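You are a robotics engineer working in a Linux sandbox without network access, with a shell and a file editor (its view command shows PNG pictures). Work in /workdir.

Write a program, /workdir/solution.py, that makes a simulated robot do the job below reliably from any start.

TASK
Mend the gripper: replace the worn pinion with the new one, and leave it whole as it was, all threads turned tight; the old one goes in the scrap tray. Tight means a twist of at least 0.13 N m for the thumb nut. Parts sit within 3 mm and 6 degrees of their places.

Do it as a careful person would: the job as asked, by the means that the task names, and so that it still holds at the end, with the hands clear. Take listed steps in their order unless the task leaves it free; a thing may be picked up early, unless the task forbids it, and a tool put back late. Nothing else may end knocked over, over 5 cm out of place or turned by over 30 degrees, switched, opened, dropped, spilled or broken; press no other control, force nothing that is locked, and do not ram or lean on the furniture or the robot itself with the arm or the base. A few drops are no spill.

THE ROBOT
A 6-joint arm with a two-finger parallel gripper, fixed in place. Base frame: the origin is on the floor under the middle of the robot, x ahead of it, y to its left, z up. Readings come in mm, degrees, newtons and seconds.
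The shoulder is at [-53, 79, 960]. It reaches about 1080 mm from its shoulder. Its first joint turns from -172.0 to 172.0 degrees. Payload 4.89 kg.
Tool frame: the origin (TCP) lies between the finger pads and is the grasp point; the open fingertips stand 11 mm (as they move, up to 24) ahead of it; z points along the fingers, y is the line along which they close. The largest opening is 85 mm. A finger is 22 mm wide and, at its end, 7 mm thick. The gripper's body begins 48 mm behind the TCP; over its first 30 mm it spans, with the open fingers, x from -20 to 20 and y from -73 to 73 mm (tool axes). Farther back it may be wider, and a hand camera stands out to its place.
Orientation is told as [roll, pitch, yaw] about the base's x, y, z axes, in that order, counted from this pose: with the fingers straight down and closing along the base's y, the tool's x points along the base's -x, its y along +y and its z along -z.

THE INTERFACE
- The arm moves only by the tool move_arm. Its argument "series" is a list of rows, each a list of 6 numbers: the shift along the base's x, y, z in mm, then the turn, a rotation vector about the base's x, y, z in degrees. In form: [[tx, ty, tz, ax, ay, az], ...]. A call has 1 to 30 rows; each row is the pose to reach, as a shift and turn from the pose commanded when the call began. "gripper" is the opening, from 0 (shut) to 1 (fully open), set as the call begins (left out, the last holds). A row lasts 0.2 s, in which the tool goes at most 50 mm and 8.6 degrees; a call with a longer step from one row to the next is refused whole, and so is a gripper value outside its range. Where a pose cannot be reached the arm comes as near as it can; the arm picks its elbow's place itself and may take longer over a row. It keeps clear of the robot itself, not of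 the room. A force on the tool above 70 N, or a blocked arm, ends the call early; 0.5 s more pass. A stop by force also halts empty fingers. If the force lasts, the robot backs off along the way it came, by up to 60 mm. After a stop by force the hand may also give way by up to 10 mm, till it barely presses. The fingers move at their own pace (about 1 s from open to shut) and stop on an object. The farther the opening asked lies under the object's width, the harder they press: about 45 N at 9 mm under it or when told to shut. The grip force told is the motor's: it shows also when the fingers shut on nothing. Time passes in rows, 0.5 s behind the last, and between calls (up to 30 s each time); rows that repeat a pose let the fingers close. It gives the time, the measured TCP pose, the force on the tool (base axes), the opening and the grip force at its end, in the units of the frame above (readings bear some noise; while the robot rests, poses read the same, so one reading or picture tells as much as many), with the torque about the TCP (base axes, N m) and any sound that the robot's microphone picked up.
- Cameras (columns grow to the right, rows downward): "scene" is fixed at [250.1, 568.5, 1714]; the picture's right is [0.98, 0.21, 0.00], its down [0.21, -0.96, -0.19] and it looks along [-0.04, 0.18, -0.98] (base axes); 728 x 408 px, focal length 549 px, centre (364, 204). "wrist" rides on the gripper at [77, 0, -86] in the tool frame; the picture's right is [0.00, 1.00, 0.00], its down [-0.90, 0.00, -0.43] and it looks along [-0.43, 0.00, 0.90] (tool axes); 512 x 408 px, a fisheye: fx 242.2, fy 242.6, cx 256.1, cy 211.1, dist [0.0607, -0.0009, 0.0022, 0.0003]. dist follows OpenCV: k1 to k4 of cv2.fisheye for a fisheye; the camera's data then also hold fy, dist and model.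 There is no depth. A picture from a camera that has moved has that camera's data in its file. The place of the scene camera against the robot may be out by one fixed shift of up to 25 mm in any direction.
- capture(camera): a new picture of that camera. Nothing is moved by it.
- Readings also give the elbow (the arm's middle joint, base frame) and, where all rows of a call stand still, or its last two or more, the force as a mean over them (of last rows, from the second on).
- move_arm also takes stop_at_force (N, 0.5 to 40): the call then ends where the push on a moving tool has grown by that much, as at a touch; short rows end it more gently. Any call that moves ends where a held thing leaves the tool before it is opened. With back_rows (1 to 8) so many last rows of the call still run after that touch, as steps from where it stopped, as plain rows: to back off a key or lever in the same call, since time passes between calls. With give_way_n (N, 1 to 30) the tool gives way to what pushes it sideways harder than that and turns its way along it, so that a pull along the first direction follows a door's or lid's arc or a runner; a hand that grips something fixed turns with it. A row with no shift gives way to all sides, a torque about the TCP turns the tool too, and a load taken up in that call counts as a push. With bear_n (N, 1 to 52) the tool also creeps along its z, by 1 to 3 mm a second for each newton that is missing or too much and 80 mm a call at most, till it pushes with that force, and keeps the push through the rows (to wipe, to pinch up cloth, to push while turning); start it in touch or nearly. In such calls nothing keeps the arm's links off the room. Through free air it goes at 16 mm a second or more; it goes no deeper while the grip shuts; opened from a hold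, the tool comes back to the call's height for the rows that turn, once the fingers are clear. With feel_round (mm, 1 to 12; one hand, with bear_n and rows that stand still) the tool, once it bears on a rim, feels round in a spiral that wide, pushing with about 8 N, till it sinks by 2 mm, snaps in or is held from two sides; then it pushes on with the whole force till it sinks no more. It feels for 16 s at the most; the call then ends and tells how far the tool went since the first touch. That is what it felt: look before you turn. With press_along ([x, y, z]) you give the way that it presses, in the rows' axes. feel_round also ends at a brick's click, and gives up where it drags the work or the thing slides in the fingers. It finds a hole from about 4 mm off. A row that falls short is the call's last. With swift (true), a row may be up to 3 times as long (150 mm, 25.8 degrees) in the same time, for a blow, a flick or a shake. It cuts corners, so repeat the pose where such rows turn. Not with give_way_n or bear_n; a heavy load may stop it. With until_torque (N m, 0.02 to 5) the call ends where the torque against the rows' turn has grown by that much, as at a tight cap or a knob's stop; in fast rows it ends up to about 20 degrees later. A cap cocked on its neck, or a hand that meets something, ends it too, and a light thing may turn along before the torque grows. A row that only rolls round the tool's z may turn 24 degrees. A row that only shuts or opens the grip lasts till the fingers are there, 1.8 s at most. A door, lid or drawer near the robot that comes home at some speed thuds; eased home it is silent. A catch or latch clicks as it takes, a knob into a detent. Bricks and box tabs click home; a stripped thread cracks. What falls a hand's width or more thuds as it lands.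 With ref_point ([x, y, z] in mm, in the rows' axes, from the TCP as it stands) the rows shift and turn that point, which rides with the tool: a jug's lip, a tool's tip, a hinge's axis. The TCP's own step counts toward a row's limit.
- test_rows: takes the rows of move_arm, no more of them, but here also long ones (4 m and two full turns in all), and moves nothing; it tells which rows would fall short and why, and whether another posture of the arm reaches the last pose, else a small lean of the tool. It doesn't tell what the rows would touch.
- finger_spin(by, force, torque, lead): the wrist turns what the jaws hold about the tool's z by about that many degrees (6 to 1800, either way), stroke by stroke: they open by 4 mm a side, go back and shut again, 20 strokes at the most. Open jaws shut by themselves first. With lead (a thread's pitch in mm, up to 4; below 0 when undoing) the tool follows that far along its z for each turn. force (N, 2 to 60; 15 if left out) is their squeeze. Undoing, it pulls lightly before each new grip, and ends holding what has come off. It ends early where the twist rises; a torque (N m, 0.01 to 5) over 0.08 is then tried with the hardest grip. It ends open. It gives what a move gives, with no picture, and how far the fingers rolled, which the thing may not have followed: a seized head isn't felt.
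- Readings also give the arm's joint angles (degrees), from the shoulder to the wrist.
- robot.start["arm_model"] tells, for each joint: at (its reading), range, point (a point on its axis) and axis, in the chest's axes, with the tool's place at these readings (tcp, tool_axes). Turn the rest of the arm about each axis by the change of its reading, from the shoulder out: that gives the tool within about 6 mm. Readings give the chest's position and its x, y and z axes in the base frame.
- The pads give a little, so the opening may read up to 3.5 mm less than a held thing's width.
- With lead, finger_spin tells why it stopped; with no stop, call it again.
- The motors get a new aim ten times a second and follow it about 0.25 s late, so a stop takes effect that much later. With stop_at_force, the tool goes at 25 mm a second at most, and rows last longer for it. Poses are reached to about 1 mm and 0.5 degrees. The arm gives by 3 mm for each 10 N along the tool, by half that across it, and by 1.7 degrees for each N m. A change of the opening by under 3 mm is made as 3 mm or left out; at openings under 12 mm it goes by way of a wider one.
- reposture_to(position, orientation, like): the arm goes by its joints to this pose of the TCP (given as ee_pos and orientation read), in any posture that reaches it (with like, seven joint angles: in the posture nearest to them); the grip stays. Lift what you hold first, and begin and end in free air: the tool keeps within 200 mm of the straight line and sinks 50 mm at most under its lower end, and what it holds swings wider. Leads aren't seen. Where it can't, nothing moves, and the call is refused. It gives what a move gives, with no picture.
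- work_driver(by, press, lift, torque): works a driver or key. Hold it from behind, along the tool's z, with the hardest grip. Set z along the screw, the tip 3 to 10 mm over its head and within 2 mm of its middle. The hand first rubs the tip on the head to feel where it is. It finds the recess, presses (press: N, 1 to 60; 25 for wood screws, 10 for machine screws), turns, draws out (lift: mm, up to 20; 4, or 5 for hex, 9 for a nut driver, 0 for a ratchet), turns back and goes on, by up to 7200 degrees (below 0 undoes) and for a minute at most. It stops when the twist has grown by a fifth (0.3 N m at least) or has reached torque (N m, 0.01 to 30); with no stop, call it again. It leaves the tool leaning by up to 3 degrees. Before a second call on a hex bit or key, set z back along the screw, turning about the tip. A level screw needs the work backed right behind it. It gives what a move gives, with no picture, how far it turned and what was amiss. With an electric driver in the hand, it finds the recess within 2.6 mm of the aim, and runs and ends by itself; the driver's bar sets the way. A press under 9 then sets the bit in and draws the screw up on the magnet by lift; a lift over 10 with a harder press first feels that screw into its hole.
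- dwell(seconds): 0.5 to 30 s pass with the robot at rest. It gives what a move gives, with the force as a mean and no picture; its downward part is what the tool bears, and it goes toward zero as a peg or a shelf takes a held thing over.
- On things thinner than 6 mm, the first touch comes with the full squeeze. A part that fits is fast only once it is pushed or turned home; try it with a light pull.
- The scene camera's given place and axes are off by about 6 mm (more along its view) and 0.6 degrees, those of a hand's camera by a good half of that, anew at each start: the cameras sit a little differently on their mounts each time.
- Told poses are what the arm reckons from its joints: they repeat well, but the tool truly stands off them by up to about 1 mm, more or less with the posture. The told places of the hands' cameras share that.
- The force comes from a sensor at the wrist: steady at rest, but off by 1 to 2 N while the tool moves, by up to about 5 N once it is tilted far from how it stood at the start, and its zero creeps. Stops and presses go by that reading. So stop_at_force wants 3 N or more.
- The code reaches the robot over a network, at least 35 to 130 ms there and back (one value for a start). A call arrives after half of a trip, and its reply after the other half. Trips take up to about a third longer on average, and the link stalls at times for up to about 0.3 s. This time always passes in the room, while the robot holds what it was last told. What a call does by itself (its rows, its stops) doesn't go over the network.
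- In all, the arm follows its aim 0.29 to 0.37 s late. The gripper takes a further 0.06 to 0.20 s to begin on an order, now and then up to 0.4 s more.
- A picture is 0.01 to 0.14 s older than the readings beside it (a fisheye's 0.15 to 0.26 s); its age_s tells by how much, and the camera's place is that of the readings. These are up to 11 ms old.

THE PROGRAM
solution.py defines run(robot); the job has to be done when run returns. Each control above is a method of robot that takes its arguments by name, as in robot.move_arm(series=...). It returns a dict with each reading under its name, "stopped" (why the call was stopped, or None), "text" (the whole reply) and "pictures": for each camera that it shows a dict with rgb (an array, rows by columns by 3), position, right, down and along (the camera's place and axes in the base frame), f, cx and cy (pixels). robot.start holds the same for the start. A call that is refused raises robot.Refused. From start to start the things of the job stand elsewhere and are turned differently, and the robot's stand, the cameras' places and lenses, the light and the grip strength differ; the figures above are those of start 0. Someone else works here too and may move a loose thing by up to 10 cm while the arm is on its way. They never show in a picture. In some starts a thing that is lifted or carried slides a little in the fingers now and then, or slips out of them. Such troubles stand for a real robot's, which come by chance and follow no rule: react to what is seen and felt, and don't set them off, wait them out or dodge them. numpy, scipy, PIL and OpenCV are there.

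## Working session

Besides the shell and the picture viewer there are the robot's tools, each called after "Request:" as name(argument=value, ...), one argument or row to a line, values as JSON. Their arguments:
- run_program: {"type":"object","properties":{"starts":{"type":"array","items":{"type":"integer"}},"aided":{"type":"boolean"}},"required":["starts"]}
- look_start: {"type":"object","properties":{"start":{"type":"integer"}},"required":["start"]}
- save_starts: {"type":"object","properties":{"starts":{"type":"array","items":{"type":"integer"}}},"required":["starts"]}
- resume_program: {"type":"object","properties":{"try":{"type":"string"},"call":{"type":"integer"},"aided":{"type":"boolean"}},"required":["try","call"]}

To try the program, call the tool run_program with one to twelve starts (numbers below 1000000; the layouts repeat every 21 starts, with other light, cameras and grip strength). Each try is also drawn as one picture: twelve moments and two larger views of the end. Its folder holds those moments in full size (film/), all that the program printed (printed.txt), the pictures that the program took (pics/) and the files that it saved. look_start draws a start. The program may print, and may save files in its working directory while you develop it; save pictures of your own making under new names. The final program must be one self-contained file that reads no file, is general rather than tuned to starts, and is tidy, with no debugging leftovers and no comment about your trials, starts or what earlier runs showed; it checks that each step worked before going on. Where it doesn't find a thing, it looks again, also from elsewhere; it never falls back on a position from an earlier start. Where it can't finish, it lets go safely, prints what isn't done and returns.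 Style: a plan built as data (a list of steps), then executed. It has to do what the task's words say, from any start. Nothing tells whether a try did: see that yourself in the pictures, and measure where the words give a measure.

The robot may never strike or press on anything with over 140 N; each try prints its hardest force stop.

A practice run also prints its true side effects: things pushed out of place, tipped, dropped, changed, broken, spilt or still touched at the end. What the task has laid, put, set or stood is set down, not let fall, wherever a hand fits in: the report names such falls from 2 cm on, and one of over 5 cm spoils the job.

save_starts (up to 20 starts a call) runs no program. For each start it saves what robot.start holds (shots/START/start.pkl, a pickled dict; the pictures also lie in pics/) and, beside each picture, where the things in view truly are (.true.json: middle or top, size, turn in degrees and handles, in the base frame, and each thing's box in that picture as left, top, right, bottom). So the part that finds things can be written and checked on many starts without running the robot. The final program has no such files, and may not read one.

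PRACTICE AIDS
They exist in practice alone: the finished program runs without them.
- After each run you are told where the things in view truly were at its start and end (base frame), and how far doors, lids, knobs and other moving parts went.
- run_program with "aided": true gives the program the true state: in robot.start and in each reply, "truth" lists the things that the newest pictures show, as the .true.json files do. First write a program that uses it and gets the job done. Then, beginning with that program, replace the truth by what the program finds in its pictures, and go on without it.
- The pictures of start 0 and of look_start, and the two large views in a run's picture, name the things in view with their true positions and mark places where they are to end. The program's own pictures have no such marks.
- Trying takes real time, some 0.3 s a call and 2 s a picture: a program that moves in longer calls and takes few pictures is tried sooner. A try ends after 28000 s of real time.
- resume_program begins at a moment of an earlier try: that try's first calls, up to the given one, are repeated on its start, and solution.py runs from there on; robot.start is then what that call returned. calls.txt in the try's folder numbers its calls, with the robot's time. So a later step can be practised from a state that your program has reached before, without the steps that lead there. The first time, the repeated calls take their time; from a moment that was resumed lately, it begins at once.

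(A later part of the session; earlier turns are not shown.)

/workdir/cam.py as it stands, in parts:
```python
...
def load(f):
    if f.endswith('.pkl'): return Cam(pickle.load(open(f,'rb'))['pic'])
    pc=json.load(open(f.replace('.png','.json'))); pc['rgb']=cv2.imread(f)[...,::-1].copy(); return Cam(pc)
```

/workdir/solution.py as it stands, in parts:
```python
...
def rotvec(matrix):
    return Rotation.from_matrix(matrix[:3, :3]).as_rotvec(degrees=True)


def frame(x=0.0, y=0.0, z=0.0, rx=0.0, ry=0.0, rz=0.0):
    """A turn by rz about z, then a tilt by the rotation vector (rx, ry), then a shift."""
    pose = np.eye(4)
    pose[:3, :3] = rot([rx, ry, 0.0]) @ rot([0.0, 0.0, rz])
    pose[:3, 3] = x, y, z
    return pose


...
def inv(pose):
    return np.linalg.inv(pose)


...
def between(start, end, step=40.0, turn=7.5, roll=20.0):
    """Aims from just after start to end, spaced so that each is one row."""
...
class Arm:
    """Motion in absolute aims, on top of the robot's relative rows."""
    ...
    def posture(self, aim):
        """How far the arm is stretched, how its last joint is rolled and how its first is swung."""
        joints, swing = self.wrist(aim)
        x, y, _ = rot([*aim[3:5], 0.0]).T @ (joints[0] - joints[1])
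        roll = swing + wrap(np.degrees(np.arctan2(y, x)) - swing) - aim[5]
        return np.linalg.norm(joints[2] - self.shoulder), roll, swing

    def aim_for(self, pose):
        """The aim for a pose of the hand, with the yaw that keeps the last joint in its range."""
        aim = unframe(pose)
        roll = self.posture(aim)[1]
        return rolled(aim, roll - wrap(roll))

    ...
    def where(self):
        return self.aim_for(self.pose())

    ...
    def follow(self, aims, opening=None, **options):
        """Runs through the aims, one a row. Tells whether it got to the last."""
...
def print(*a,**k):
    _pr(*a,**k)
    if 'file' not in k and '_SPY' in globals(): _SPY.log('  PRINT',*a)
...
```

```bash
cd /workdir && python3 - <<'EOF'
import pickle
s=pickle.load(open('shots/13/start.pkl','rb'))
m=s['arm_model']
for k,v in m.items(): print(k,v)
EOF
sed -n '696,700p' runs/026_start60/calls.txt; grep "#698\|#699\|#703" runs/026_start60/log.txt
cat src/*.py > solution.py; cat >> solution.py <<'EOF'

def run(robot):
    np.set_printoptions(precision=1,suppress=True,linewidth=200)
    r=robot.start
    print(r['ee_pos'],r['orientation'],r['joint angles'])
    Arm.__init__=lambda s,robot:None
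    a=Arm(robot); a.robot=robot; a.reply=r; a.holding=False; a.opening=34
    print([k for k in r])
    a.shoulder=np.array(r['chest position'])+np.array(r['chest axes']).T@np.array([60.,0,0])
    a.aim=a.where(); print(a.shoulder,a.aim,a.posture(a.aim))
    goal=a.aim_for(frame(-41,870,846,rz=90))
    aims=between(a.aim,goal)
    start=frame(*a.aim)
    rows=[[*(aim[:3]-a.aim[:3]),*rotvec(frame(*aim)@inv(start))] for aim in aims]
    print(robot.test_rows(series=np.array(rows).tolist())['text'][:600])
    for aim in aims[:12]:
        ok=a.follow([aim]); print(ok,aim,a.where(),np.array(a.posture(aim)),a.reply['joint angles'])
        if not ok or np.abs(a.where()-aim)[:5].max()>5: break
EOF
```

```text
at [42.41, -12.69, 0.0, 113.23, 100.65, 90.06, 42.41]
range [[-170.0, 170.0], [-95.0, 112.0], [0.0, 0.0], [2.0, 164.0], [-66.0, 273.0], [-170.0, 170.0], [-175.0, 175.0]]
point [[60.0, 0.0, 0.0], [-33.1, 101.9, 0.0], [-33.1, 101.9, 0.0], [-13.7, -57.8, 414.6], [270.9, 202.1, 342.9], [185.2, 295.9, 342.9], [259.3, 363.4, 243.1]]
axis [[0.0, 0.0, 1.0], [-0.6744, 0.7383, 0.0], [0.0, 0.0, 0.0], [-0.6744, 0.7383, 0.0], [0.6744, -0.7383, 0.0], [-0.7383, -0.6744, -0.0018], [0.002, 0.0005, -1.0]]
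slides [False, False, False, False, False, False, False]
tcp [259.6, 363.4, 101.0]
tool_axes [[-1.0, 0.0, -0.002], [0.0, 1.0, 0.0005], [0.002, 0.0005, -1.0]]
696 1191.9 s move_arm
697 1192.9 s move_arm
698 1195.3 s move_arm
699 1198.0 s move_arm
700 1199.5 s move_arm
1195.3       #698 n25 {'gripper': 76} [-22.7, 896.3, 817.0] [-78.7, 56.9, 114.3] F [108.6, 144.2, 124.1] Mz -0.84 w 15.1 the wrist leant on something, up to 428 N | hardest press of base, trunk or arm so far: 378 N | stops so far: 1, the hardest at 391 N | stopped in row 1: the force on the tool passed its limit at 391 N (the
1198.0       #699 n1 {'gripper': 30} [2.3, 898.2, 880.7] [-83.3, 40.0, 117.3] F [73.15, 19.11, 39.91] Mz -0.34 w 26.9 the forearm leant on something, up to 474 N | hardest press of base, trunk or arm so far: 433 N | stops so far: 2, the hardest at 391 N | stopped in row 1: the arm was blocked (forearm on something outside); 
1205.8       #703 n16 {'gripper': 76} [29.5, 893.1, 1057.3] [-86.3, 24.0, 124.1] F [3.6, 3.6, 10.3] Mz 0.11 w 72.0 out of reach, approached as far as the arm can: row 2 (row 2: the arm  | hardest press of base, trunk or arm so far: 433 N | stops so far: 4, the hardest at 391 N | stopped in row 3: the force on the tool passed its limit at 252 N (the
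```

Request:
resume_program(
  try="026_start60",
  call=697,
  aided=true,
)

```text
start 60: the program ran to its end; ended at 1204 s after 13 calls; force stops 0; side effects: none; picture: runs/027_start60/film.png
truly, at the start (base frame, mm): new pinion middle [184.0, 684.0, 751.0], turned 79.0 degrees; gear cover middle [160.0, 820.0, 835.0], turned 0.0 degrees; thumb nut middle [82.0, 820.0, 850.0], turned 0.0 degrees; gripper finger middle [121.0, 820.0, 876.0], turned 0.0 degrees; thumb nut middle [238.0, 820.0, 850.0], turned 0.0 degrees; gripper finger middle [199.0, 820.0, 876.0], turned -180.0 degrees; scrap tray top [410.0, 710.0, 744.0], turned 0.0 degrees
truly, at the end (base frame, mm): gear cover middle [160.0, 820.0, 835.0], turned 0.0 degrees; toothed slide middle [151.0, 815.0, 835.0], turned 0.0 degrees; toothed slide middle [169.0, 825.0, 835.0], turned -180.0 degrees; thumb nut middle [82.0, 820.0, 850.0], turned 160.0 degrees; gripper finger middle [-42.0, 870.0, 773.0], turned -166.0 degrees; thumb nut middle [238.0, 820.0, 850.0], turned 34.0 degrees; gripper finger middle [279.0, 675.0, 773.0], turned 180.0 degrees; worn pinion middle [410.0, 711.0, 755.0], turned 1.0 degrees; scrap tray top [410.0, 710.0, 744.0], turned 0.0 degrees; leaflet middle [181.0, 1074.0, 873.0], turned -16.0 degrees
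[-57.6, 865.8, 844.7] [-0.3, 65.9, -166.0] [103.4, 72.0, 0.0, 40.6, 114.7, 155.9, -92.1]
['stopped', 'text', 'clock', 'ee_pos', 'orientation', 'force', 'moment', 'grip_width', 'gripper_force', 'joint angles', 'elbow', "joints allow a turn about the tool's z of", 'chest position', 'chest axes', 'truth', 'pictures', 'arm_model']
[ 60.2   0.  960.1] [-57.6 865.8 844.7  16.3 -63.9 194.2] (np.float64(766.3957030372505), np.float64(-92.00588733635367), np.float64(103.45445831651541))
every row is in reach
True [-56.9 866.  844.8  15.6 -61.1 189.7] [-57.7 865.9 845.7  16.2 -61.2 190.1] [765.4 -88.1 103.1] [103.1, 71.0, 0.0, 41.5, 115.6, 153.2, -88.9]
True [-56.2 866.2 844.8  14.9 -58.3 185.1] [-56.2 865.6 845.2  15.  -58.4 185.2] [764.6 -84.2 102.6] [102.6, 70.1, 0.0, 41.7, 114.9, 150.3, -84.4]
True [-55.4 866.3 844.9  14.2 -55.5 180.6] [-55.4 866.4 845.4  14.1 -55.8 180.7] [763.8 -80.3 102.2] [102.2, 69.4, 0.0, 41.4, 113.9, 147.5, -80.2]
True [-54.7 866.5 844.9  13.5 -52.7 176.1] [-55.  866.5 845.8  13.6 -52.9 176.3] [763.2 -76.3 101.7] [101.7, 68.5, 0.0, 41.9, 114.1, 144.5, -76.5]
True [-54.  866.7 845.   12.8 -50.  171.5] [-54.3 866.9 845.9  12.7 -50.2 171.7] [762.7 -72.4 101.1] [101.2, 67.9, 0.0, 41.7, 113.3, 141.7, -72.3]
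True [-53.3 866.9 845.   12.1 -47.2 167. ] [-53.3 866.5 845.4  12.3 -47.4 167.4] [762.3 -68.4 100.6] [100.6, 66.9, 0.0, 42.6, 113.9, 138.8, -68.8]
True [-52.5 867.1 845.1  11.3 -44.4 162.5] [-53.1 866.5 846.2  11.6 -44.6 162.9] [762.  -64.4 100. ] [100.0, 66.1, 0.0, 42.7, 113.4, 135.9, -64.7]
True [-51.8 867.3 845.2  10.6 -41.6 158. ] [-52.2 867.4 846.4  10.6 -41.8 158. ] [761.9 -60.4  99.3] [99.4, 65.6, 0.0, 42.3, 112.5, 133.0, -60.4]
True [-51.1 867.4 845.2   9.9 -38.9 153.4] [-51.2 867.5 845.8  10.1 -38.9 153.7] [761.9 -56.4  98.7] [98.7, 64.9, 0.0, 42.6, 112.4, 129.9, -56.8]
True [-50.4 867.6 845.3   9.2 -36.1 148.9] [-50.3 867.5 846.3   9.4 -36.2 149.1] [762.  -52.5  98. ] [98.0, 64.3, 0.0, 42.7, 112.0, 127.1, -52.8]
True [-49.7 867.8 845.3   8.5 -33.3 144.4] [-50.3 867.8 846.5   8.5 -33.6 144.6] [762.3 -48.5  97.3] [97.4, 64.0, 0.0, 42.1, 110.8, 124.3, -48.6]
True [-48.9 868.  845.4   7.8 -30.5 139.8] [-49.2 867.9 846.4   7.8 -30.7 140.1] [762.7 -44.5  96.6] [96.7, 63.6, 0.0, 41.9, 110.2, 121.4, -44.7]
```

```bash
cd /workdir; ls; wc -l src/*; cat src/a_geom.py src/d_arm.py
```

```text
cam.py
dev.py
devwrap.py
e1.py
e10.py
e11.py
e2.py
e3.py
e4.py
e5.py
e6.py
e7.py
e8.py
e9.py
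ed.py
ev.sh
lg.sh
lib0.py
mk.sh
mki.sh
mkres.py
pics
runs
shots
solution.py
src
src_v1
src_v2
src_v3
start0
t1.py
t10.py
t11.py
t12.py
t13.py
t14.py
t2.py
t3.py
t4.py
t5.py
t6.py
t7.py
t8.py
t9.py
tmp
view.py
vp.py
  167 src/a_geom.py
  149 src/b_models.py
  338 src/c_view.py
  197 src/d_arm.py
  186 src/e_bench.py
  328 src/f_eyes.py
  302 src/g_hands.py
  261 src/h_job.py
 1928 total
"""Mend the gripper on the bench: strip it, swap the worn pinion for the new one, rebuild it.

Lengths are in mm, angles in degrees and forces in N. A pose is a 4 x 4 matrix.
"""
from copy import copy
from functools import lru_cache
from itertools import product
from operator import itemgetter
from typing import NamedTuple

import cv2
import numpy as np
from scipy import ndimage
from scipy.spatial import ConvexHull
from scipy.spatial.transform import Rotation

first = itemgetter(0)


# ---------------------------------------------------------------- poses

def rot(vector):
    return Rotation.from_rotvec(vector, degrees=True).as_matrix()


def rotvec(matrix):
    return Rotation.from_matrix(matrix[:3, :3]).as_rotvec(degrees=True)


def frame(x=0.0, y=0.0, z=0.0, rx=0.0, ry=0.0, rz=0.0):
    """A turn by rz about z, then a tilt by the rotation vector (rx, ry), then a shift."""
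    pose = np.eye(4)
    pose[:3, :3] = rot([rx, ry, 0.0]) @ rot([0.0, 0.0, rz])
    pose[:3, 3] = x, y, z
    return pose


def unframe(pose):
    """The six numbers from which frame() makes this pose."""
    axis = np.cross([0.0, 0.0, 1.0], pose[:3, 2])
    length = np.linalg.norm(axis)
    axis = axis / length if length > 1e-9 else np.array([1.0, 0.0, 0.0])
    tilt = axis * np.degrees(np.arctan2(length, pose[2, 2]))
    flat = rot(-tilt) @ pose[:3, :3]
    return np.array([*pose[:3, 3], *tilt[:2], np.degrees(np.arctan2(flat[1, 0], flat[0, 0]))])


def inv(pose):
    return np.linalg.inv(pose)


def carry(pose, points):
    return np.asarray(points, float) @ pose[:3, :3].T + pose[:3, 3]


def sine(angle):
    return np.sin(np.radians(angle))


def wrap(angle, period=360.0):
    return (angle + period / 2) % period - period / 2


def tilt_of(pose):
    return np.degrees(np.arccos(np.clip(pose[2, 2], -1.0, 1.0)))


def apart(a, b):
    """Horizontal distance between two poses."""
    return np.linalg.norm(a[:2, 3] - b[:2, 3])


def lattice(*axes):
    return np.stack(np.meshgrid(*axes, indexing="ij"), -1)


# ---------------------------------------------------------------- shapes

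def disc(radius, count=20):
    angles = np.arange(count) * 2 * np.pi / count
    return radius / np.cos(np.pi / count) ** 0.5 * np.c_[np.cos(angles), np.sin(angles)]


def slab(length, width, radius=0.0, x=0.0):
    """A rectangle about (x, 0), with rounded corners if a radius is given."""
    steps = np.linspace(0, np.pi / 2, 4) if radius else np.zeros(1)
    signs = ((1, 1), (-1, 1), (-1, -1), (1, -1))
    return np.array([(x + sx * (length / 2 - radius) + radius * np.cos(a + k * np.pi / 2),
                      sy * (width / 2 - radius) + radius * np.sin(a + k * np.pi / 2))
                     for k, (sx, sy) in enumerate(signs) for a in steps])


def level(outline, z):
    return np.c_[outline, np.full(len(outline), z)]


def prism(outline, low, high):
    return np.vstack([level(outline, low), level(outline, high)])


class Solid:
    """The convex hull of some corners; weight tells how much its edges count in a fit."""

    def __init__(self, corners, colour="dark", weight=1.0):
        self.corners, self.colour, self.weight = np.asarray(corners, float), colour, weight
        self.middle = self.corners.mean(0)
        hull = ConvexHull(self.corners)
        normals = hull.equations[:, :3]
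        edges = []
        for face, (triangle, neighbours) in enumerate(zip(hull.simplices, hull.neighbors)):
            for k, other in enumerate(neighbours):
                start, end = self.corners[np.delete(triangle, k)]
                length = np.linalg.norm(end - start)
                if other > face and length > 0.5 and normals[face] @ normals[other] < 0.99999:
                    count = max(1, round(length / 2))
                    edges += [(start + (end - start) * (n + 0.5) / count, (end - start) / length,
                               normals[face], normals[other], self.middle) for n in range(count)]
        self.edges = np.array(edges)
        planes = np.unique(hull.equations.round(5), axis=0)
        self.normals, self.offsets = planes[:, :3], -planes[:, 3]

    def span(self, points, ways, margin=0.0):
        """Where the lines points + t * ways enter and leave the solid, grown by a margin."""
        gaps = self.offsets + margin - points @ self.normals.T
        rates = ways @ self.normals.T
        rates = np.where(np.abs(rates) < 1e-9, 1e-9, rates)
        steps = gaps / rates
        return (np.where(rates < 0, steps, -np.inf).max(-1),
                np.where(rates > 0, steps, np.inf).min(-1))

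    def hides(self, points, eye, margin):
        enter, leave = self.span(points, eye - points, margin)
        return np.maximum(enter, 0.0) < np.minimum(leave, 1.0)


class Shape:
    """Solids that make up one thing; those that sit on others are listed after them."""

    def __init__(self, *solids):
        self.solids = solids
        self.corners = np.vstack([s.corners for s in solids])
        self.middle = (self.corners.min(0) + self.corners.max(0)) / 2
        owners = [s for s in solids if s.weight for _ in s.edges]
        self.edges = np.vstack([s.edges for s in solids if s.weight])
        self.weights = np.array([s.weight for s in owners])
        self.dark = np.array([s.colour == "dark" for s in owners])

    def at(self, pose, weight=1.0):
        return [Solid(carry(pose, s.corners), s.colour, s.weight * weight) for s in self.solids]

    def rest(self, pose):
        """The pose, shifted to touch the plane z = 0 with the shape's middle over the origin."""
        return frame(*-carry(pose, self.middle)[:2], -carry(pose, self.corners)[:, 2].min()) @ pose

    def hides(self, points, eye, margin):
        return np.any([s.hides(points, eye, margin) for s in self.solids], axis=0)

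    def outline(self, eye):
        """Indices of the edge samples that show as edges from this eye."""
        points = self.edges[:, 0]
        sight = eye - points
        sight /= np.linalg.norm(sight, axis=1, keepdims=True)
        one, other = np.einsum("ij,ikj->ki", sight, self.edges[:, 2:4])
        sharp = np.einsum("ij,ij->i", self.edges[:, 2], self.edges[:, 3]) < 0.6
        rim = one * other < 0
        shown = np.flatnonzero(rim | sharp & (np.minimum(one, other) > 0.2) & ~self.dark)
        return shown[~self.hides(points[shown] + 0.5 * sight[shown], eye, -0.01)]


# ---------------------------------------------------------------- the arm
# An aim is the six numbers of frame() for the hand; its last, the yaw, may pass a half turn.

class Setback(Exception):
    """Something went wrong that another attempt may put right."""


class Slipped(Setback):
    """The held part has left the jaws."""


class GiveUp(Exception):
    """The job can't be carried on."""


UP = np.array([0.0, 0.0, 1.0, 0.0, 0.0, 0.0])


def raised(aim, height):
    return aim + height * UP


def rolled(aim, angle):
    return np.add(aim, (0, 0, 0, 0, 0, angle))


def between(start, end, step=40.0, turn=7.5, roll=20.0):
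    """Aims from just after start to end, spaced so that each is one row."""
    change = np.subtract(end, start)
    tilt = np.linalg.norm(change[3:5])
    only_rolls = tilt < 1e-6 and np.abs(change[:3]).max() < 2
    turning = (tilt + abs(change[5])) / (roll if only_rolls else turn)
    count = int(max(1, np.ceil(max(np.linalg.norm(change[:3]) / step, turning) - 1e-6)))
    return [start + change * (k + 1) / count for k in range(count)]


class Arm:
    """Motion in absolute aims, on top of the robot's relative rows."""

    STRETCH = 812.0
    ROLL = 168.0
    HOUSING = np.vstack([level(disc(55, 10), 0), level(disc(40, 8), -40), [(0, 0, -57)]])

    def __init__(self, robot):
        self.robot, self.reply = robot, robot.start
        chest = np.array(self.reply["chest axes"]).T
        self.shoulder = self.reply["chest position"] + chest @ self.reply["arm_model"]["point"][0]
        self.aim = self.where()
        self.opening = 85.0
        self.holding = False

    def wrist(self, aim):
        """The middles of the three wrist joints, from the hand's end, and the first joint's swing."""
        pose = frame(*aim)
        last = carry(pose, (0, 0, 242))
        x, y, _ = last - self.shoulder
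        swing = np.arctan2(y, x) - np.arcsin(134 / max(np.hypot(x, y), 134))
        across = np.array([-np.sin(swing), np.cos(swing), 0.0])
        link = np.cross(across, pose[:3, 2])
        middle = last - 100 * link / np.linalg.norm(link)
        return np.array([last, middle, middle - 134 * across]), np.degrees(swing)

    def housings(self, aim):
        """Points on the undersides of the wrist joints' housings."""
        return (self.wrist(aim)[0][:, None] + self.HOUSING).reshape(-1, 3)

    def posture(self, aim):
        """How far the arm is stretched, how its last joint is rolled and how its first is swung."""
        joints, swing = self.wrist(aim)
        x, y, _ = rot([*aim[3:5], 0.0]).T @ (joints[0] - joints[1])
        roll = swing + wrap(np.degrees(np.arctan2(y, x)) - swing) - aim[5]
        return np.linalg.norm(joints[2] - self.shoulder), roll, swing

    def aim_for(self, pose):
        """The aim for a pose of the hand, with the yaw that keeps the last joint in its range."""
        aim = unframe(pose)
        roll = self.posture(aim)[1]
        return rolled(aim, roll - wrap(roll))

    def reaches(self, aim):
        stretch, roll, _ = self.posture(aim)
        return stretch <= self.STRETCH and abs(roll) <= self.ROLL

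    def leaned(self, aim):
        """The aim with the fingers leaned outwards just enough for the arm to get there."""
        aim = np.array(aim, float)
        swing = np.radians(self.posture(aim)[2])
        for _ in range(160):
            if self.posture(aim)[0] <= self.STRETCH:
                break
            aim[3:5] += 0.5 * np.sin(swing), -0.5 * np.cos(swing)
        return aim

    def pose(self):
        pose = frame(*self.reply["ee_pos"])
        pose[:3, :3] = Rotation.from_euler("xyz", self.reply["orientation"], True).as_matrix()
        return pose

    def where(self):
        return self.aim_for(self.pose())

    def heard(self, sound):
        return sound in str(self.reply.get("heard", ""))

    def take(self, reply):
        """Notes a reply, and sees to it that what was held is still there."""
        self.reply = reply
        if self.holding and ("left the tool" in str(reply["stopped"]) or reply["grip_width"] < 6):
            self.holding, self.aim = False, self.where()
            raise Slipped("it slipped out of the jaws")

    def follow(self, aims, opening=None, **options):
        """Runs through the aims, one a row. Tells whether it got to the last."""
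        if opening is not None:
            self.opening, self.holding, options["gripper"] = opening, False, opening / 85
        for done in range(0, len(aims), 30):
            start, batch = frame(*self.aim), aims[done:done + 30]
            rows = [[*(aim[:3] - self.aim[:3]), *rotvec(frame(*aim) @ inv(start))] for aim in batch]
            self.take(self.robot.move_arm(series=np.array(rows).tolist(), **options))
            options.pop("gripper", None)
            if self.reply["stopped"] or "out of reach" in self.reply["text"]:
                self.aim = self.where()
                return False
            self.aim = np.array(batch[-1])
        return True

    def go(self, *stops, opening=None, step=40.0):
        """Moves through free air, leaning where the arm's reach asks for it."""
        aims = [self.aim]
        for start, stop in zip((self.aim, *stops), stops):
            for aim in between(start, stop, step):
                aims += between(aims[-1], self.leaned(aim), 1.2 * step, 8.3)
        if not self.follow(aims[1:], opening):
            raise Setback("the arm was stopped on its way")

    def settle(self, aim, opening=None):
        """Goes to an aim in free air and takes out a miss that is more than the arm's scatter."""
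        aim = self.leaned(aim)
        for _ in range(3):
            self.go(aim, opening=opening)
            miss, opening = self.where() - aim, None
            far = np.abs(miss) > (0.9, 0.9, 0.9, 0.38, 0.38, 0.6)
            self.aim = aim + miss * np.where(far, 0.85, (0.3, 0.3, 0.3, 0, 0, 0))
            if not far.any():
                break

    def feel(self, aim, force, gently=6.0):
        """Moves towards an aim, slowly over its last stretch. Tells whether it touched something."""
        way = aim - self.aim
        near = aim - way * min(1.0, gently / max(np.linalg.norm(way[:3]), 1e-6))
        aims = between(self.aim, near, 4.8) + between(near, aim, 1.2)
        return not self.follow(aims, stop_at_force=force)

    def reach_in(self, aim, offset, opening):
        """Brings the open jaws to an aim from a little way off, feeling for anything in the way."""
        self.settle(aim + offset, opening)
        self.expect_free()
        if self.feel(aim, 7, gently=2) and np.linalg.norm((self.where() - aim)[:3]) > 2:
            raise Setback("the hand met something on its way in")

    def expect_free(self):
        if np.linalg.norm(self.reply["force"]) > 14:
            raise Setback("the hand touches something")

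    def feel_round(self):
        """Bears down lightly and feels round for the place where the held part sinks."""
        self.follow([self.aim] * 2, bear_n=8, feel_round=2)
        self.aim = self.where()

    def rest(self):
        """Stands still for a moment; gives the push on the hand upwards and the torque about z."""
        self.take(self.robot.dwell(seconds=0.5))
        return np.array([self.reply["force"][2], self.reply["moment"][2]])

    def tug(self, height):
        """Pulls lightly upwards, and tells whether the gripped part held on."""
        self.aim = start = self.where()
        before = self.rest()[0]
        self.follow(between(start, raised(start, height), 1.2))
        pull, rise = before - self.rest()[0], self.where()[2] - start[2]
        held_on = pull > 2 and rise < height - 1
        if held_on:
            self.follow([start])
        return held_on

    def set_jaws(self, opening):
        self.follow([self.aim], opening)
        return self.reply["grip_width"]

    def grip(self, width, less=4.0):
        """Shuts the jaws on something that should be this wide, or a little less."""
        found = self.set_jaws(0)
        if not width - less <= found <= width + 4:
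            raise Setback(f"the jaws shut to {found:.0f} mm, not to about {width:.0f} mm")
        self.holding = True
```

```bash
cd /workdir; cat src/g_hands.py
```

```text
# ---------------------------------------------------------------- handling

STEEPEST = 66.0      # the hand's greatest pitch


class Hold(NamedTuple):
    """A way to grip a part."""
    hand: np.ndarray     # the hand's pose
    width: float         # between the jaws
    lean: float = 0.0    # the hand's pitch, away from its camera's side
    cost: float = 0.0
    rough: bool = False  # it only serves to bring the part to an open place

    @property
    def opening(self):
        return min(self.width + 13, 85)


def standing_holds(part, pose):
    kind = part.kind
    tips = kind.grasp - tip_reach(kind.width)
    for lean in (0, 6, -6, 11, -11, 16, -16, 22, -22, 30, -30, 40):
        height = max(tips, min(tips, 10) + 11 * sine(abs(lean)))
        for rank, turn in enumerate(kind.turns):
            hand = pose @ frame(z=height, rz=turn) @ frame(ry=lean) @ frame(z=kind.grasp - tips)
            cost = (25 + abs(lean) if lean else 0) + (15 * rank if kind.period == 360 else 0)
            yield Hold(hand, kind.width, lean, cost)


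def lying_holds(part, pose):
    """Holds across a lying part; those cost least from which it is soonest stood up."""
    kind, inverted = part.kind, tilt_of(pose) > 160
    point = carry(pose, (0, 0, kind.waist))
    height = point[2] - carry(pose, part.shape.corners)[:, 2].min()
    heading = np.degrees(np.arctan2(-pose[1, 2], -pose[0, 2]))
    for turn, lean in product(range(0, 360, 30 if inverted else 180), (-44, -36, -26, -14, 0, 14, 26, 36)):
        slope = sine(abs(lean))
        too_low = max(0.0, 2 + 4 * sine(90 - lean) + 11 * slope - height)
        aside = min(7.0, too_low / slope) if lean else 0.0
        hand = (frame(*point, rz=heading + turn) @ frame(z=too_low - aside * slope, ry=lean)
                @ frame(x=-np.sign(lean) * aside, z=tip_reach(kind.girth) - 4))
        helps = -lean if inverted or turn == 0 else lean - 12
        futile = not inverted and tilt_of(inv(hand) @ pose) > STEEPEST + kind.rights
        yield Hold(hand, kind.girth, lean, 0.8 * (44 - helps) + 40 * futile)


def rough_holds(part, pose):
    """Holds from all sides, for a part in a tight corner; those across its narrow way cost least."""
    points = carry(pose, cloud(part.shape))
    for yaw, share in product(range(0, 360, 15), (0, -0.3, 0.3)):
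        base = frame(*carry(pose, part.shape.middle)[:2], points[:, 2].min(), rz=yaw)
        local = carry(inv(base), points)
        shift = share * np.ptp(local[:, 0])
        pinched = local[np.abs(local[:, 0] - shift) < 11]
        (_, y, z), (_, width, _) = (pinched.min(0) + pinched.max(0)) / 2, np.ptp(pinched, axis=0)
        cost = 100 + 1.5 * max(width - part.kind.girth, 0) + 50 * abs(share)
        for lean, shallow in product((0, 15, -15, 30, -30, 44, -44, 58) if width < 74 else (), (0, 6)):
            height = max(z - 3 + shallow, 2.5 + 5 * sine(90 - lean) + 11 * sine(abs(lean)))
            hand = base @ frame(shift, y, height) @ frame(ry=lean) @ frame(z=tip_reach(20) - 5)
            yield Hold(hand, width, lean, cost + abs(lean) / 4 + 12 * shallow, True)


def holds(part, pose):
    return (standing_holds if tilt_of(pose) < 30 else lying_holds)(part, pose)


class Handling(Looking):
    """Picks parts up, sets them down and brings them into their seats."""

    HOVER = 70.0
    SEARCH = ((0, 0, 0), (0.7, 0, 1), (-0.7, 0, -1), (0, 0.7, 2), (0, -0.7, -2), (1.2, 1.2, 0),
              (-1.2, -1.2, 1), (1.2, -1.2, -1), (-1.2, 1.2, 0))

    def hand_aim(self, part, pose):
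        """Where the hand has to be for the held part to be at this pose."""
        return self.arm.aim_for(pose @ inv(part.grip))

    def facing(self, part, pose, yaw):
        """The pose turned by whole periods of the part, to bring the hand nearest to a yaw."""
        miss = wrap(yaw - self.hand_aim(part, pose)[5])
        return pose @ frame(rz=miss - wrap(miss, part.kind.period))

    def room(self, hand, opening, terrain):
        """How far the hand and the wrist keep from other things; -inf where they can't be."""
        arm = self.arm
        aim = arm.aim_for(hand)
        if not arm.reaches(aim) or not arm.reaches(raised(aim, 20)):
            return -np.inf
        points, housings = carry(hand, cloud(hand_shape(round(opening)))), arm.housings(aim)
        if points[:, 2].min() < terrain.ground - 1 or housings[:, 2].min() < terrain.ground + 20:
            return -np.inf
        return terrain.clearance(np.vstack([points, housings]))

    def way_in(self, part, hold):
        """The side from which a part is reached: from above, or along the hand if under the gripper."""
        return np.r_[hold.hand[:3, 2], 0, 0, 0] if self.bench.sheltered(part) else UP

    def room_under(self, part, hold, terrain, lower):
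        """The room on the way under the gripper's body, and out again with the part."""
        hand = carry(hold.hand, cloud(hand_shape(round(hold.opening))))
        both = np.vstack([hand, carry(part.pose, cloud(part.shape))])
        points = np.vstack([hand, *[both + back * hold.hand[:3, 2] for back in (20, 40, 60)]])
        low = points[:, 2] < self.bench.top + HEADWAY - 4
        outside = hold.hand @ frame(z=self.HOVER)
        if not self.arm.reaches(self.arm.aim_for(hold.hand)) or hand[:, 2].min() < part.bottom - 1:
            return -np.inf
        return min(lower.clearance(points[low]), terrain.clearance(points[~low]),
                   terrain.clearance(both + self.HOVER * hold.hand[:3, 2]),
                   self.room(outside, hold.opening, terrain))

    def plan_grasp(self, part, yaw):
        """The best hold on a loose part: clear of its neighbours, and near this yaw if it may be."""
        bench, sheltered = self.bench, self.bench.sheltered(part)
        terrain = Terrain(bench, part, part.bottom)
        lower = Terrain(bench, part, part.bottom, HEADWAY - 4) if sheltered else None
        least, best = np.inf, None
        for hold in sorted([*holds(part, part.pose), *rough_holds(part, part.pose)],
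                           key=lambda hold: hold.cost):
            if hold.cost - 65 > least:
                break
            room = (self.room_under(part, hold, terrain, lower) if sheltered
                    else self.room(hold.hand, hold.opening, terrain))
            misses = sum(apart(hand, hold.hand) < 20
                         and np.linalg.norm(rotvec(inv(hand) @ hold.hand)) < 25 for hand in part.misses)
            cost = (hold.cost - 1.5 * room - 8 * min(room, 4) + 100 * misses
                    + 0.02 * abs(self.arm.aim_for(hold.hand)[5] - yaw))
            if room >= 0 and cost < least:
                least, best = cost, hold
        if best is None:
            raise GiveUp(f"there is no way to grip the {part.name}")
        return best

    def seize(self, part, hold):
        """Shuts the jaws on a part, sees how it sits in them and draws it slowly from its place."""
        arm, way = self.arm, self.way_in(part, hold)
        aim, top = arm.aim_for(hold.hand), carry(part.pose, part.shape.corners)[:, 2].max()
        on_stud = part.kind is KINDS["nut"] and apart(part.pose, part.seat) < 4
        part.misses.append(hold.hand)
        if part.fell:
            part.state = "lost"
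        self.way_out = way
        arm.reach_in(aim, way * (min(top + 36 - aim[2], 60) if way is UP else 60), hold.opening)
        arm.grip(hold.width, hold.width - 7 if hold.rough else 4)
        miss = unframe(inv(arm.pose()) @ hold.hand) * (1, 0, 1, 0, 1, 0)
        part.grip = frame(*miss) @ inv(hold.hand) @ part.pose
        part.hold, part.state, part.misses, self.held = hold, "held", [], part
        part.fell = part.laid = False
        if not hold.rough:
            own = self.view().from_hand()
            part.grip, _ = fit_pose([own], part.shape, part.grip, (1, 0.3, 0.2, 0, 0.5, 0))
        if on_stud and arm.tug(3.5):
            self.let_go(part, "mounted")
            part.turns = 1.0
            raise Setback("it has caught its thread")
        arm.go(arm.aim + way * (part.kind.entry + 6 if way is UP else self.HOVER), step=5)

    def pick_up(self, part, yaw):
        """Takes a loose part from wherever it now is."""
        arm, doubted = self.arm, []

        def hover(hold):
            return arm.aim_for(hold.hand) + self.HOVER * self.way_in(part, hold)

        for _ in range(6):
            if part.state != "loose":
                self.find(part)
            for other in self.parts.values():
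                if other.state == "lost" and not self.search(other):
                    other.state = "missing"
            hold = self.plan_grasp(part, yaw)
            self.travel(hover(hold), hold.opening)
            view = self.view()
            found_again = any(apart(part.pose, pose) < 4 for pose in doubted)
            if not found_again and not self.still_there(part, view):
                doubted.append(part.pose)
                self.spot(part, view, 150)
                continue
            self.review(view)
            hold = self.plan_grasp(part, arm.aim[5])
            if np.abs(hover(hold) - arm.aim).max() < 16:
                arm.go(hover(hold))
                return self.seize(part, hold)
        raise Setback("it would not stay put to be picked up")

    def inspect(self, part):
        """Measures how the held part sits in the jaws, where it may have slid and swung."""
        view = self.view()
        own = view.from_hand()
        labels, pads = own.labels(), frame(z=8 - tip_reach(part.hold.width))

        def fit(start, spreads, handicap):
            grip, agreement = fit_pose([own], part.shape, start, spreads, (), (4, 3, 2))
            return agreement + own.likeness(part.shape, grip, labels, 1)[0] - handicap, grip

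        fits = [fit(frame(z=-slide) @ pads @ frame(ry=swing) @ inv(pads) @ part.grip,
                    (0.5, 0.5, 2, 2, 3, 0), 0.33 + abs(swing) / 400)
                for slide in range(0, 29, 4) for swing in range(-24, 25, 8)]
        part.grip = max([fit(part.grip, (0.25, 0.2, 2, 0, 1, 0), 0), *fits], key=first)[1]
        return view

    def held_true(self, part):
        return (not part.hold.rough and tilt_of(part.grip) < 3
                and abs(part.grip[2, 3] + part.kind.grasp) < 4.5)

    def ways_down(self, part):
        """Turns of the held part in which it can be set down: upright, else lying, else as it lay."""
        x, y, z = part.grip[:3, 2]
        upright = np.degrees(np.arctan2(-x, z))
        side = np.copysign(1, upright)
        pitches = [upright - side * share * part.kind.rights for share in (0, 0.5, 1, -0.5, -1)]
        pitches += [upright - side * 90] if abs(upright) > 120 else []
        hand = frame(*self.arm.aim[:3], rz=self.arm.aim[5])
        return [hand @ frame(ry=pitch) @ part.grip
                for pitch in ([] if part.hold.rough or abs(y) > 0.5 else pitches) + [part.hold.lean]
                if abs(pitch) <= STEEPEST]

    def choose_place(self, part, places_for, ground, again):
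        """A place with room for the hand, and for gripping the part well again if that is wanted."""
        terrain = Terrain(self.bench, part, ground)

        def handy(place):
            if tilt_of(place) < 30:
                place = frame(*place[:2, 3], ground, rz=unframe(place)[5])
            return any(self.room(hold.hand, hold.opening, terrain) >= 8
                       for hold in holds(part, place) if hold.cost < 10)

        for least in (14, 4):
            for pose in self.ways_down(part):
                for place in places_for(pose):
                    if (self.room(place @ inv(part.grip), part.hold.opening, terrain) >= least
                            and (not again or handy(place))):
                        return place
        raise GiveUp(f"there is no place within reach for the {part.name}")

    def set_down(self, part, place):
        """Lowers the held part onto a place, lets go and sees that it stays there."""
        arm, bench, grip = self.arm, self.bench, part.grip
        aim = self.hand_aim(part, place)
        self.travel(raised(aim, 34))
        self.review(self.view() if part.hold.rough else self.inspect(part))
        if np.abs(unframe(inv(grip) @ part.grip)).max() > 6:
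            raise Setback("it has slid in the jaws")
        aim = self.hand_aim(part, place)
        arm.settle(raised(aim, 28))
        touched = arm.feel(raised(aim, -25), 4, gently=30)
        amiss = abs(arm.where()[2] - aim[2]) > (14 if part.hold.rough else 6)
        if not touched or amiss and not part.misses:
            part.misses.append(arm.pose())
            bench.bare &= ~bench.footprint(part.shape.corners, place, 10)
            raise Setback("it did not come down on the place that was meant")
        self.let_go(part, "loose")
        arm.go(raised(arm.aim, 65))
        part.fell, part.laid, part.misses = amiss or part.hold.rough or tilt_of(place) > 3, True, []
        if part.fell or not self.still_there(part, self.view()):
            part.fell = True
            if not self.examine(part, part.pose):
                self.find(part)

    def let_go(self, part, state):
        part.pose, part.state, self.held = self.arm.pose() @ part.grip, state, None
        self.arm.set_jaws(part.hold.opening)

    def park(self, part):
        """Sets the held part down on a free piece of the bench."""
        self.set_down(part, self.choose_place(
            part, lambda pose: self.bench.parking(part, pose), self.bench.top, again=True))

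    def fetch(self, part, yaw):
        """Gets a part into the jaws, upright, setting it down and gripping it anew if need be."""
        for _ in range(7):
            if part.state != "held":
                self.pick_up(part, yaw)
            if self.held_true(part):
                return
            self.park(part)
        raise Setback("it could not be gripped upright")

    def insert(self, part, seat, play, twist):
        """Feels the held part into its seat till it is less than play short of home."""
        arm, above = self.arm, part.kind.entry + 4
        self.travel(raised(self.hand_aim(part, seat), part.kind.entry + 24))
        self.inspect(part)
        if not self.held_true(part):
            raise Setback("it has slid in the jaws")
        for x, y, turn in self.SEARCH:
            aim = self.hand_aim(part, seat @ frame(x, y, rz=turn * twist))
            arm.settle(raised(aim, above))
            arm.feel(raised(aim, -3), 5, gently=above + 3)
            for _ in range(3):
                height = arm.where()[2]
                if height - aim[2] >= play:
                    arm.feel_round()
                if arm.where()[2] > height - 1:
                    break
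            short = arm.where()[2] - aim[2]
            if short < play:
                return short
            above = short + 2.5
            arm.go(raised(arm.aim, 2.5))
        raise Setback("it did not find its seat")
```

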